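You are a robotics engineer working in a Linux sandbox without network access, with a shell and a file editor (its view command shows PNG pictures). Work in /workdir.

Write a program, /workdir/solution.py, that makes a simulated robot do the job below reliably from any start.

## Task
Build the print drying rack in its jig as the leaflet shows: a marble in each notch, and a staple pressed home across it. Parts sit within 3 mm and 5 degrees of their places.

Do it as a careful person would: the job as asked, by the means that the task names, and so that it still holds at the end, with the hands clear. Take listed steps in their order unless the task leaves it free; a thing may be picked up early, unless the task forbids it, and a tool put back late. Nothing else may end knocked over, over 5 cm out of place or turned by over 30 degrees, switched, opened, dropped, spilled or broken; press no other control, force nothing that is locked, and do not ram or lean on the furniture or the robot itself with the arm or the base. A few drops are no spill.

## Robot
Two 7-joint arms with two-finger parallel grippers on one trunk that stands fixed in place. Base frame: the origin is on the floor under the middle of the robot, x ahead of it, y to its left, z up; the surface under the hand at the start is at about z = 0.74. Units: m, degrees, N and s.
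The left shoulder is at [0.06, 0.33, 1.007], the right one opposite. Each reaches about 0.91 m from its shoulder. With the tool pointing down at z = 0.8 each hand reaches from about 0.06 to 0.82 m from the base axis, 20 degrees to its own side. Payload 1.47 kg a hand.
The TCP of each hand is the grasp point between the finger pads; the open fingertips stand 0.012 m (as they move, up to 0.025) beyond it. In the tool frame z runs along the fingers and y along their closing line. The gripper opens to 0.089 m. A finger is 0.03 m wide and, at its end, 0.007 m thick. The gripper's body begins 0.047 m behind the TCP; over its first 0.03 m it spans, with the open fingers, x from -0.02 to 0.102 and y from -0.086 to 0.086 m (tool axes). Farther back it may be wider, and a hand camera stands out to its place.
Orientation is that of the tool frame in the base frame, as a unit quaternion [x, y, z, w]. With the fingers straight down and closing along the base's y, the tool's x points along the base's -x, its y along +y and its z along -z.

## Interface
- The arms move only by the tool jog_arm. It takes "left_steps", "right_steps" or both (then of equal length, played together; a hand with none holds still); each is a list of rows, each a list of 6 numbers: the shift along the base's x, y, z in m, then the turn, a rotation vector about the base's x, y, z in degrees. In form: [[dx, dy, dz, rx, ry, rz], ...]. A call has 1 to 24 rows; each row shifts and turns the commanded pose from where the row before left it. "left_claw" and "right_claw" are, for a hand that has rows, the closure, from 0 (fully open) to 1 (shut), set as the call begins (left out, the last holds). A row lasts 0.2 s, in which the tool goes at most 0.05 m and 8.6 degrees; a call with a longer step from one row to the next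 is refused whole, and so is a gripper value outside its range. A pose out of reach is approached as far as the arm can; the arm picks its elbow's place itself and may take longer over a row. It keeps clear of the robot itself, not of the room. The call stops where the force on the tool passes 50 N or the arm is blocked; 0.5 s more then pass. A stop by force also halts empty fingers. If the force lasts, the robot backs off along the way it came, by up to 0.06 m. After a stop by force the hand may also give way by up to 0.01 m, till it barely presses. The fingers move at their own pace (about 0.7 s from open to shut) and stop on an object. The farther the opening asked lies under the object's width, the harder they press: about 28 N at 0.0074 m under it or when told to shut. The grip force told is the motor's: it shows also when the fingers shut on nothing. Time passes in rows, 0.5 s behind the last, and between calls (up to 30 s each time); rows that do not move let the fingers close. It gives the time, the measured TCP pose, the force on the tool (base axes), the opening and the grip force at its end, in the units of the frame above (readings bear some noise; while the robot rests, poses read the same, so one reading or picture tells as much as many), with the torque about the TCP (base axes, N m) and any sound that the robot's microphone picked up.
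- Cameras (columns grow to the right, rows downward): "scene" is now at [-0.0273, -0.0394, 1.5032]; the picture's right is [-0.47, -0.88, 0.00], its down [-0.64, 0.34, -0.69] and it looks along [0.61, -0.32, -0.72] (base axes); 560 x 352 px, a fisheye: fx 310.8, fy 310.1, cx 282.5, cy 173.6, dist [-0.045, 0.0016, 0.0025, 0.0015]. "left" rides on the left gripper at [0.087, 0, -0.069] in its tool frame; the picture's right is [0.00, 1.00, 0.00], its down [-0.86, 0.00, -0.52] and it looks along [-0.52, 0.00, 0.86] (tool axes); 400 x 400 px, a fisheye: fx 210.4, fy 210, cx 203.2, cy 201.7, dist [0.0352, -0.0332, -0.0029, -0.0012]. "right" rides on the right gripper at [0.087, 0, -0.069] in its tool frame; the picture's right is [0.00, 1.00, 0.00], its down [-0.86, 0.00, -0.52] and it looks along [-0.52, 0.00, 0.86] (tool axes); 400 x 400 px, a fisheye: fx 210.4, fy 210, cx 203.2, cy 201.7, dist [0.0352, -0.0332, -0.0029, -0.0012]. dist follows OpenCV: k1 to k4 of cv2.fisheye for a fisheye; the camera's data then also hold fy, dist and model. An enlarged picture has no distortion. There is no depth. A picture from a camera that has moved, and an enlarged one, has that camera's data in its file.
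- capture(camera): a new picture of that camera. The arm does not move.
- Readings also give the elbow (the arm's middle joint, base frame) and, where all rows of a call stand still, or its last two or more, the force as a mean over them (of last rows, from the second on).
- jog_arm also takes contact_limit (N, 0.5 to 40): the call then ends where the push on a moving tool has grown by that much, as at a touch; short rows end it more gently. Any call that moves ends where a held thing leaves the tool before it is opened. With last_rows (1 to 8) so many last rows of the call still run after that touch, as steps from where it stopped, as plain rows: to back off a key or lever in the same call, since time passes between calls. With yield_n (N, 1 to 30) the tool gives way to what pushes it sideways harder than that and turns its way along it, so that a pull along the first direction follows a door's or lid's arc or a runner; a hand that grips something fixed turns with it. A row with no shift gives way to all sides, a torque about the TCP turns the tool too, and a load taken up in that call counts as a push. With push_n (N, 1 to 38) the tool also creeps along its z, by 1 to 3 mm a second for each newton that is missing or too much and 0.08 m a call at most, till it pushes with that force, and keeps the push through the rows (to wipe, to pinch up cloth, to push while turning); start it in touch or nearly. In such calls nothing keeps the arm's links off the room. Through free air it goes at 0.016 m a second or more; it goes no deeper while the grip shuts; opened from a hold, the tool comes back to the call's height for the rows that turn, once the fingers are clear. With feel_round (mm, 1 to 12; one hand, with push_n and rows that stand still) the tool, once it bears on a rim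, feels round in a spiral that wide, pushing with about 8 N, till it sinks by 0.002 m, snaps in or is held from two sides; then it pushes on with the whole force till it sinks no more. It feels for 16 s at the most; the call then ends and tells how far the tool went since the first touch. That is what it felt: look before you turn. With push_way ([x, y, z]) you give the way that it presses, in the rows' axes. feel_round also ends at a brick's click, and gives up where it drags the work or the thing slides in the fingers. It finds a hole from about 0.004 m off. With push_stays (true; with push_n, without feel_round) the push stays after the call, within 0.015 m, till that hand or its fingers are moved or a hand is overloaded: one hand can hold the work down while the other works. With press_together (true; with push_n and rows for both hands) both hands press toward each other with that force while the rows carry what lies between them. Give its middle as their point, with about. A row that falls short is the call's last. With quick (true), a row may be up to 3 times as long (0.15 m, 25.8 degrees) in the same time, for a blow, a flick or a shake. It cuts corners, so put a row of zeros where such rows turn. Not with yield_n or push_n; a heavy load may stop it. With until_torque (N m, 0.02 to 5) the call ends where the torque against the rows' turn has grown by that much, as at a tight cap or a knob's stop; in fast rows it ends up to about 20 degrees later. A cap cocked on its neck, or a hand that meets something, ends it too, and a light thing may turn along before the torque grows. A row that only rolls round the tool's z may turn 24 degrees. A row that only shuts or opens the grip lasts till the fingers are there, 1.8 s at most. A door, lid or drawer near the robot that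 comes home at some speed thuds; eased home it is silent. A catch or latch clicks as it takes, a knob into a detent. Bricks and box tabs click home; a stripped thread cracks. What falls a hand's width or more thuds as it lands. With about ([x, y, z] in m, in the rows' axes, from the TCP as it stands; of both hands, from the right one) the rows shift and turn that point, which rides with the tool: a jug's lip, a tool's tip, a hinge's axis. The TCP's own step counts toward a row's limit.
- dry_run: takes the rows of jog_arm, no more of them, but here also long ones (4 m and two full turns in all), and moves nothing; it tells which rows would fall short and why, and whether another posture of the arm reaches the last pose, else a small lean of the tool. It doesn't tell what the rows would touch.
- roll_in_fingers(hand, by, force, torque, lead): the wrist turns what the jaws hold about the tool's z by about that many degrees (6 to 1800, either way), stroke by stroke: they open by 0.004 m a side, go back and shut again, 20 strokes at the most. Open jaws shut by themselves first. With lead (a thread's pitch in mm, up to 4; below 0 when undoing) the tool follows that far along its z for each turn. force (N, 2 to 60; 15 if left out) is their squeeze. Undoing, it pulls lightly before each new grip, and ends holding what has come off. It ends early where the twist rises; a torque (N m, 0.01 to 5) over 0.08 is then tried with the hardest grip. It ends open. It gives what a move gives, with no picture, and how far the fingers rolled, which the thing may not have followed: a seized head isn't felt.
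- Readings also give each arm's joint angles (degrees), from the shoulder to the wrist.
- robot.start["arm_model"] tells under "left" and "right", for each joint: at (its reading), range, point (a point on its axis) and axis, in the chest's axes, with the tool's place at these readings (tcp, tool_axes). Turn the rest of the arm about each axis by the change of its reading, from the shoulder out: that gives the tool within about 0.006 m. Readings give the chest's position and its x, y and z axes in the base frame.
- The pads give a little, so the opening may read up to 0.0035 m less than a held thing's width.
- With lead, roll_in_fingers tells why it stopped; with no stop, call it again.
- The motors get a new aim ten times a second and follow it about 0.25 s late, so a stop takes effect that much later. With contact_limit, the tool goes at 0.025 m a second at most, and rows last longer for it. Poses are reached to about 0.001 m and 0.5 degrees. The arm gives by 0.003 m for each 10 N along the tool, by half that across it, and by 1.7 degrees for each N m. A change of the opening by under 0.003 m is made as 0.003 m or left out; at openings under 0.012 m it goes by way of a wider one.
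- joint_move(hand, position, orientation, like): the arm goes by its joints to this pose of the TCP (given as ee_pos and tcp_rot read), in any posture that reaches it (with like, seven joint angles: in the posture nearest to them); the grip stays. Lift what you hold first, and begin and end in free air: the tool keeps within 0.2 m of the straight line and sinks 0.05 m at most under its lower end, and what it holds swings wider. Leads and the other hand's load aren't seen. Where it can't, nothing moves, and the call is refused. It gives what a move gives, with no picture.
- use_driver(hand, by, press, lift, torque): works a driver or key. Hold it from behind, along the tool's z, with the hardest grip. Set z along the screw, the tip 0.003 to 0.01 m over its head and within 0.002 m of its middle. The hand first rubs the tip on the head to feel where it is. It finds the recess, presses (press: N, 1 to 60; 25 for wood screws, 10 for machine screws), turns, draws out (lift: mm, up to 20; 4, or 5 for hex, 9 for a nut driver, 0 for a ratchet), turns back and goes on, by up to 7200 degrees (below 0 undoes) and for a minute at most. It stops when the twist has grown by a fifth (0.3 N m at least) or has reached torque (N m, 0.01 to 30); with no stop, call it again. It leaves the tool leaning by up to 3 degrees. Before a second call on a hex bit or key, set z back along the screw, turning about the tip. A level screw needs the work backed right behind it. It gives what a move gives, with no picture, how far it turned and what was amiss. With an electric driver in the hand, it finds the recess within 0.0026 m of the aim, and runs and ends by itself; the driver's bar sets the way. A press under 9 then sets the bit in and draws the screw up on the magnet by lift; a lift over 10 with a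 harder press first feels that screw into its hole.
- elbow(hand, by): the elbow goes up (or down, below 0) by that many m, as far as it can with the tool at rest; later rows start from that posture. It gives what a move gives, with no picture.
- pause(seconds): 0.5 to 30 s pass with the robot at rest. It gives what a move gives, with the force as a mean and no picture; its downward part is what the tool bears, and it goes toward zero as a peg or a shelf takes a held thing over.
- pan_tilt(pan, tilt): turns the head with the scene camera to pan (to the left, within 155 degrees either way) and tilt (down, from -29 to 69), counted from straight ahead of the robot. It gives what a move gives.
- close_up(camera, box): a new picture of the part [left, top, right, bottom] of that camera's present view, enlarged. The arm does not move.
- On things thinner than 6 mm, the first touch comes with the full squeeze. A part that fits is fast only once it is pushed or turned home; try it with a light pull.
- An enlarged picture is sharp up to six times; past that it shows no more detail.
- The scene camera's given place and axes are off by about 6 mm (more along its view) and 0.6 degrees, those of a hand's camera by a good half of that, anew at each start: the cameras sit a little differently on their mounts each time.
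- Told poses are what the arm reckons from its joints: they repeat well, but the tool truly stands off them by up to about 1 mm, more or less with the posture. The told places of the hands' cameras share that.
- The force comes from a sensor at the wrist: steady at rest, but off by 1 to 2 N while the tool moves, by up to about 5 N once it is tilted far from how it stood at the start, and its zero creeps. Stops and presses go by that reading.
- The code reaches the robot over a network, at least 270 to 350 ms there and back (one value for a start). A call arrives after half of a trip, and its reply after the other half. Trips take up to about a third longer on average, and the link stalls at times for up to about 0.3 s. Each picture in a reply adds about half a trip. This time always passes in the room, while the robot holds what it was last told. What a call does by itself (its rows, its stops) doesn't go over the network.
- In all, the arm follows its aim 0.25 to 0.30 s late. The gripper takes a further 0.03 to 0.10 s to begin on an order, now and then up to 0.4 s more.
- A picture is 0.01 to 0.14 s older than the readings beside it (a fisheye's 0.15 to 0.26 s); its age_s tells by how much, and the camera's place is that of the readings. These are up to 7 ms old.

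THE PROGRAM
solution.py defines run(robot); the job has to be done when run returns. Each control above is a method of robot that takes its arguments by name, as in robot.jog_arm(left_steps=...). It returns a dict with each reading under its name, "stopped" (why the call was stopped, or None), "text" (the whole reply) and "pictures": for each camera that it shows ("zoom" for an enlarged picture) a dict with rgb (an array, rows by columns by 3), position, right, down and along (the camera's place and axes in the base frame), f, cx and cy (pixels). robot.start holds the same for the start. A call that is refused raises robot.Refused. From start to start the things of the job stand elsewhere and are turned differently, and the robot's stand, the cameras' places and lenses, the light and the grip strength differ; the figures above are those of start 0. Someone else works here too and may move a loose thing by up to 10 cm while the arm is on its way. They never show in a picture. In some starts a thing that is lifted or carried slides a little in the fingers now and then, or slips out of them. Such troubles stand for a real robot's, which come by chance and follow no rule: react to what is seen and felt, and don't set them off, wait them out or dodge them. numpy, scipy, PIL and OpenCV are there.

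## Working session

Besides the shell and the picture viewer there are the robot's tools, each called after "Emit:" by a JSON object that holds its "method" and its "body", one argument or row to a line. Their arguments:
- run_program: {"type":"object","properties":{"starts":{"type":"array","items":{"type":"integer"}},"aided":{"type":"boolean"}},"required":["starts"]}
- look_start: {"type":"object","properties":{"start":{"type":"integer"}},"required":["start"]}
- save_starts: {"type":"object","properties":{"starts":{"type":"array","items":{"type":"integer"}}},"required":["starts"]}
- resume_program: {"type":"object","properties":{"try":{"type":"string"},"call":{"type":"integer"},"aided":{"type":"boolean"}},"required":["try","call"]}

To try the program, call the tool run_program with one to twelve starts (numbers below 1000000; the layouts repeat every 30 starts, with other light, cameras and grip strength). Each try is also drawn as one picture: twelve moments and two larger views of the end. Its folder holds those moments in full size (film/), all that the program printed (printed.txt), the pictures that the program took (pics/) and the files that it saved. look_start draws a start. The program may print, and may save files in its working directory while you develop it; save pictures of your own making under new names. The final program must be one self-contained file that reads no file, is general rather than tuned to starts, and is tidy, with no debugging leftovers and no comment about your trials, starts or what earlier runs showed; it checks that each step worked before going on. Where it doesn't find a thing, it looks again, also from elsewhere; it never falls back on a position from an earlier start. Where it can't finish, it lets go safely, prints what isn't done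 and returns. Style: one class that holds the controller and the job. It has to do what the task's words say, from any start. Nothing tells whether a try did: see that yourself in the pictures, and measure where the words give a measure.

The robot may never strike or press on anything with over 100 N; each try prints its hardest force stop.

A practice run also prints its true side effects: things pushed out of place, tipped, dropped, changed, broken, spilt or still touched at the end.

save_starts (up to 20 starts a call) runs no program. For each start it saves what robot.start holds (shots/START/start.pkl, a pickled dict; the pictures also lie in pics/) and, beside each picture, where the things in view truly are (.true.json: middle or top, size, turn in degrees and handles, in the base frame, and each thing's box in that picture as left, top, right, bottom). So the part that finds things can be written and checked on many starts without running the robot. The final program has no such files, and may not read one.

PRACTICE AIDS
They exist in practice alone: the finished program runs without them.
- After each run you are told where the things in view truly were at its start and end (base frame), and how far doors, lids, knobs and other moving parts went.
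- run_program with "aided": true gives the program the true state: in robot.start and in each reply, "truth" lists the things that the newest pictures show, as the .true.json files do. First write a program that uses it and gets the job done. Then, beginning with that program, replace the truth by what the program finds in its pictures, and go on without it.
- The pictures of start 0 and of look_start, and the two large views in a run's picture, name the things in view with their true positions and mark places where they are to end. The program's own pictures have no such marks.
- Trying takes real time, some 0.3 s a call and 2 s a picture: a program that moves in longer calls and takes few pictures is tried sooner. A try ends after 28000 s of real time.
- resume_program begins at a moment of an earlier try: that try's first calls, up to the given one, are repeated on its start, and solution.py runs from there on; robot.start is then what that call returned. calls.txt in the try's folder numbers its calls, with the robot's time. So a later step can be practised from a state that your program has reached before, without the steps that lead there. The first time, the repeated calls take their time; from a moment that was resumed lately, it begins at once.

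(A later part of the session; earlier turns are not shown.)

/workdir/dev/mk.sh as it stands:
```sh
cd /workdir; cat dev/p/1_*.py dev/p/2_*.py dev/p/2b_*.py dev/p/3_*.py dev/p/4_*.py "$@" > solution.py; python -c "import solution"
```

View /workdir/dev/c.png

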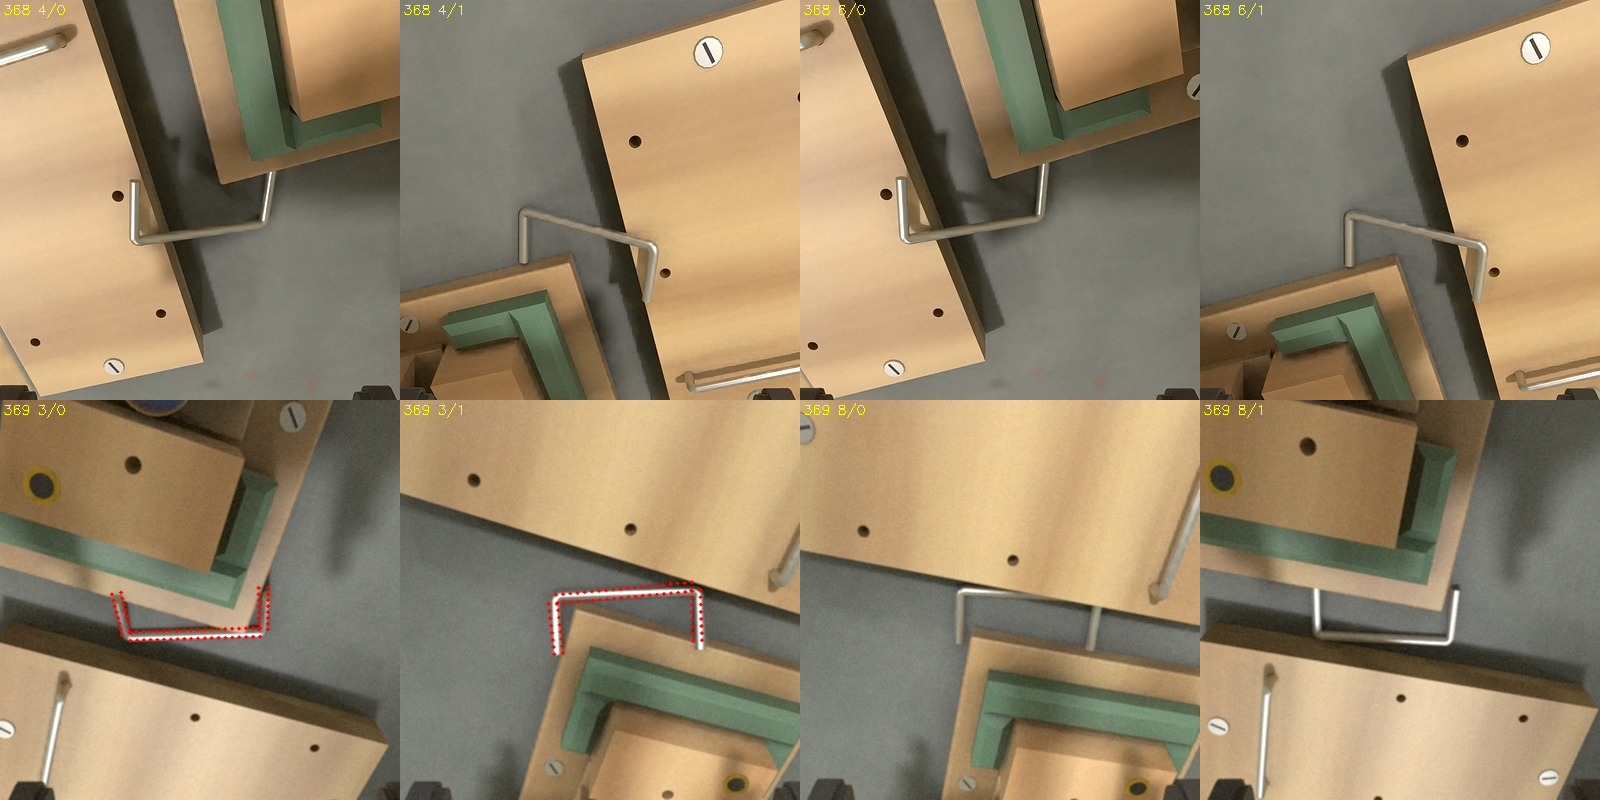

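```bash
cd /workdir/dev; cat > t54.py <<'E'
import glob,re,numpy as np,cv2
P=[]
for f in sorted(glob.glob('../runs/04*/log.txt')+glob.glob('../runs/039*/log.txt')):
    L=open(f).read().split('\n')
    for i,l in enumerate(L):
        if l.startswith('SEEN') and ' err' in l and 'FIT see_staple 72' in L[i-1] and 'FIT see_staple 28' in L[i-2]:
            P.append((float(L[i-2].split()[3]),float(L[i-1].split()[3]),not l.startswith('SEEN None'),f[8:20]))
im=np.full((620,620,3),255,np.uint8)
for t in np.arange(0,1.6,.1):
    cv2.line(im,(int(t*400),0),(int(t*400),620),(220,220,220)); cv2.line(im,(0,619-int(t*400)),(620,619-int(t*400)),(220,220,220))
    cv2.putText(im,f'{t:.1f}',(int(t*400),615),0,.35,0); cv2.putText(im,f'{t:.1f}',(0,619-int(t*400)),0,.35,0)
for s,m,t,f in P: cv2.circle(im,(int(s*400),619-int(m*400)),3,(0,160,0) if t else (0,0,255),1)
cv2.imwrite('c.png',im); print(len(P))
print([(s,m,f) for s,m,t,f in P if not t and s+m>1.1])
E
python t54.py
```

```text
619
[(0.48, 1.03, '039_start310'), (0.5, 1.06, '039_start310'), (0.5, 0.86, '039_start310'), (0.45, 0.96, '039_start310'), (0.55, 0.86, '039_start310'), (0.56, 0.89, '039_start310'), (0.56, 0.82, '039_start310'), (0.63, 0.64, '040_start339'), (0.6, 0.64, '040_start339'), (0.57, 0.64, '040_start339'), (0.59, 0.67, '040_start339'), (0.35, 1.04, '040_start339'), (0.68, 0.62, '040_start339'), (0.66, 0.63, '040_start339'), (0.37, 0.95, '040_start339'), (0.58, 0.71, '040_start339'), (0.61, 0.64, '040_start339'), (0.64, 0.64, '040_start339'), (0.55, 0.57, '040_start339'), (0.66, 0.67, '040_start339'), (0.36, 0.86, '040_start339'), (0.57, 0.55, '040_start339'), (0.66, 0.68, '040_start339'), (0.62, 0.66, '040_start339'), (0.61, 0.63, '040_start339'), (0.34, 0.9, '040_start339'), (0.57, 0.73, '040_start339'), (0.67,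 0.62, '040_start339'), (0.36, 0.89, '040_start339'), (0.59, 0.73, '040_start339'), (0.66, 0.67, '040_start339'), (0.64, 0.64, '040_start339'), (0.64, 0.66, '040_start339'), (0.45, 1.03, '040_start339'), (0.67, 0.6, '040_start339'), (0.63, 0.64, '040_start339'), (0.59, 0.66, '040_start339'), (0.65, 0.67, '040_start339'), (0.58, 0.68, '040_start339'), (0.52, 0.77, '040_start339'), (0.37, 0.97, '040_start339'), (0.59, 0.72, '040_start339'), (0.6, 0.65, '040_start339'), (0.38, 0.83, '040_start339'), (0.61, 0.64, '040_start339'), (0.61, 0.72, '040_start339'), (0.41, 0.87, '040_start339'), (0.59, 0.67, '040_start339'), (0.58, 0.64, '040_start339'), (0.4, 1.13, '040_start339'), (0.62, 0.66, '040_start339'), (0.59, 0.67, '040_start339'), (0.37, 0.91, '040_start339'), (0.57, 0.66, '040_start339'), (0.56, 0.65, '040_start339'), (0.33, 1.03, '040_start339'), (0.58, 0.68, '040_start339'), (0.56, 0.69, '040_start339'), (0.4, 1.13, '040_start339'), (0.64, 0.69, '040_start339'), (0.58, 0.68, '040_start339'), (0.41, 1.12, '040_start339'), (0.61, 0.69, '040_start339'), (0.61, 0.7, '040_start339'), (0.35, 1.05, '040_start339'), (0.57, 0.66, '040_start339'), (0.57, 0.72, '040_start339'), (0.39, 0.94, '040_start339'), (0.66, 0.68, '040_start339'), (0.64, 0.7, '040_start339'), (0.35, 1.02, '040_start339'), (0.61, 0.7, '040_start339'), (0.6, 0.73, '040_start339'), (0.35, 1.01, '040_start339'), (0.36, 0.88, '042_start364'), (0.35, 1.09, '042_start364'), (0.65, 0.52, '042_start364'), (0.63, 0.54, '042_start364'), (0.67, 0.6, '042_start364'), (0.64, 0.54, '042_start364'), (0.63, 0.58, '042_start364'), (0.67, 0.61, '042_start364'), (0.65, 0.53, '042_start364'), (0.64, 0.59, '042_start364'), (0.68, 0.59, '042_start364'), (0.66, 0.58, '042_start364'), (0.66, 0.59, '042_start364'), (0.65, 0.61, '042_start364'),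 (0.63, 0.55, '042_start364'), (0.65, 0.56, '042_start364'), (0.65, 0.51, '042_start364'), (0.67, 0.56, '042_start364'), (0.36, 1.04, '042_start364'), (0.68, 0.54, '042_start364'), (0.66, 0.52, '042_start364'), (0.65, 0.54, '042_start364'), (0.68, 0.59, '042_start364'), (0.66, 0.55, '042_start364'), (0.65, 0.54, '042_start364'), (0.68, 0.57, '042_start364'), (0.68, 0.48, '042_start364'), (0.66, 0.5, '042_start364'), (0.37, 0.81, '042_start364'), (0.63, 0.61, '042_start364'), (0.68, 0.57, '042_start364'), (0.68, 0.58, '042_start364'), (0.62, 0.6, '042_start364'), (0.66, 0.51, '042_start364'), (0.65, 0.57, '042_start364'), (0.33, 1.05, '042_start364'), (0.67, 0.56, '042_start364'), (0.67, 0.57, '042_start364'), (0.63, 0.55, '042_start364'), (0.68, 0.62, '042_start364'), (0.64, 0.54, '042_start364'), (0.65, 0.58, '042_start364'), (0.67, 0.55, '042_start364'), (0.64, 0.57, '042_start364'), (0.63, 0.55, '042_start364'), (0.36, 0.94, '042_start364'), (0.65, 0.58, '042_start364'), (0.67, 0.58, '042_start364'), (0.66, 0.6, '042_start364'), (0.64, 0.57, '042_start364'), (0.68, 0.5, '042_start364'), (0.67, 0.53, '042_start364'), (0.33, 0.94, '042_start364'), (0.68, 0.57, '042_start364'), (0.65, 0.53, '042_start364'), (0.65, 0.57, '042_start364'), (0.65, 0.65, '042_start364'), (0.65, 0.53, '042_start364'), (0.66, 0.54, '042_start364'), (0.67, 0.56, '042_start364'), (0.67, 0.57, '042_start364'), (0.64, 0.55, '042_start364'), (0.41, 1.07, '042_start364'), (0.64, 0.55, '042_start364'), (0.64, 0.57, '042_start364'), (0.66, 0.51, '042_start364'), (0.65, 0.58, '042_start364'), (0.67, 0.53, '042_start364'), (0.67, 0.55, '042_start364'), (0.34, 1.01, '042_start364'), (0.67, 0.56, '042_start364'), (0.37, 0.9, '043_start361'), (0.33, 1.06, '043_start361'), (0.33, 1.04, '043_start368'), (0.33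, 0.97, '043_start368'), (0.31, 0.99, '043_start368'), (0.26, 1.1, '043_start368'), (0.3, 1.05, '043_start368'), (0.28, 1.05, '043_start368'), (0.34, 0.95, '043_start368'), (0.32, 1.1, '043_start368'), (0.28, 1.06, '043_start368'), (0.33, 0.81, '043_start368'), (0.27, 1.03, '043_start368'), (0.32, 1.08, '043_start368'), (0.34, 0.93, '043_start368'), (0.31, 1.05, '043_start368'), (0.3, 1.06, '043_start368'), (0.32, 1.03, '043_start368'), (0.33, 1.04, '043_start368'), (0.3, 1.03, '043_start368'), (0.38, 1.05, '043_start368'), (0.34, 0.87, '043_start368'), (0.3, 1.07, '043_start368'), (0.35, 1.1, '043_start368'), (0.32, 1.12, '043_start368'), (0.29, 0.99, '043_start368'), (0.36, 0.87, '043_start368'), (0.3, 0.88, '043_start368'), (0.45, 0.79, '043_start368'), (0.36, 0.77, '043_start368'), (0.35, 1.05, '043_start368'), (0.31, 1.11, '043_start368'), (0.36, 0.79, '043_start369'), (0.35, 0.79, '043_start369'), (0.32, 0.8, '043_start369'), (0.36, 0.77, '043_start369'), (0.36, 0.79, '043_start369'), (0.38, 0.8, '043_start369'), (0.34, 0.84, '043_start369'), (0.33, 0.79, '043_start369'), (0.34, 0.79, '043_start369'), (0.36, 0.96, '043_start369'), (0.32, 0.82, '043_start369'), (0.31, 0.9, '043_start369')]
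```

View /workdir/dev/c.png

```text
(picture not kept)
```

```bash
cd /workdir/dev; bash mk.sh; cd ..; wc -l solution.py; python -m pyflakes solution.py 2>&1 | head; awk 'length>104' solution.py; grep -n -i "truth\|pickle\|open(\|print(" solution.py; python - <<'E'
import ast,re
s=open('/workdir/solution.py').read(); t=ast.parse(s)
names=set()
for n in ast.walk(t):
    if isinstance(n,ast.FunctionDef): names.add(n.name)
    if isinstance(n,ast.Name) and n.id.isupper(): names.add(n.id)
    if isinstance(n,ast.alias): names.add(n.asname or n.name)
print('used once:',[n for n in names if len(re.findall(r'\b%s\b'%n,s))<2])
for f in ast.walk(t):
    if isinstance(f,ast.FunctionDef):
        st={n.id for n in ast.walk(f) if isinstance(n,ast.Name) and isinstance(n.ctx,ast.Store)}|{a.arg for a in f.args.args}
        ld={n.id for n in ast.walk(f) if isinstance(n,ast.Name) and isinstance(n.ctx,ast.Load)}
        if st-ld-{'_'}: print(f.name,st-ld-{'_'})
print(len(re.findall(r'\n\n\n\n',s)))
E
grep -n "cramped" solution.py; cp solution.py dev/solution_044.py; rm -rf dev/p_v4; cp -r dev/p dev/p_v4
```

```text
1391 solution.py
python3.13: No module named pyflakes
                                 + [BAR_OUTLINE + (0, y, STOCK_HEIGHT, 0, 0, 0, 0) for y in BLOCK_PLACES])
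        if distance(place, [solid]) < MARBLE_RADIUS + 0.2 and distance(place, solids) > MARBLE_RADIUS - 4:
318:def footprint(box):
377:JIG_SKETCH = sketch((157, 60), [(WOOD, footprint(PLATE))]
378:                    + [(GREEN, side * footprint(fence)) for fence in FENCES for side in (-1, 1)])
379:RAIL_SKETCH = sketch((130, 38), [(WOOD, footprint(RAIL))]
381:LEAFLET_SKETCH = sketch((260, 16), [(PAPER, footprint(((-210, 0, 0), (210, 40, 0))))])
548:JIG_OUTLINE = np.vstack([rim(footprint(PLATE), PLATE_TOP - 1, 6)] + [ring(at, 3.7, 12) for at in SCREWS]
554:DIMPLE_BLOCK_OUTLINE = np.vstack([rim(footprint(DIMPLE_BLOCK), 14, 4)]
556:STAPLE_BLOCK_OUTLINE = np.vstack([rim(footprint(STAPLE_BLOCK), 18, 4)]
1385:            print(f'Stopped, as {trouble}. Not done: {", ".join(step[0] for step in steps)}.')
used once: ['__init__', 'run']
0
224:        cramped = fit.x[0] > 60 or (fit.x[3] > 160 and fit.x[4] > 90)
225:        if reached and not cramped and arm_gaps(points, axes, solids).min() > 8:
```

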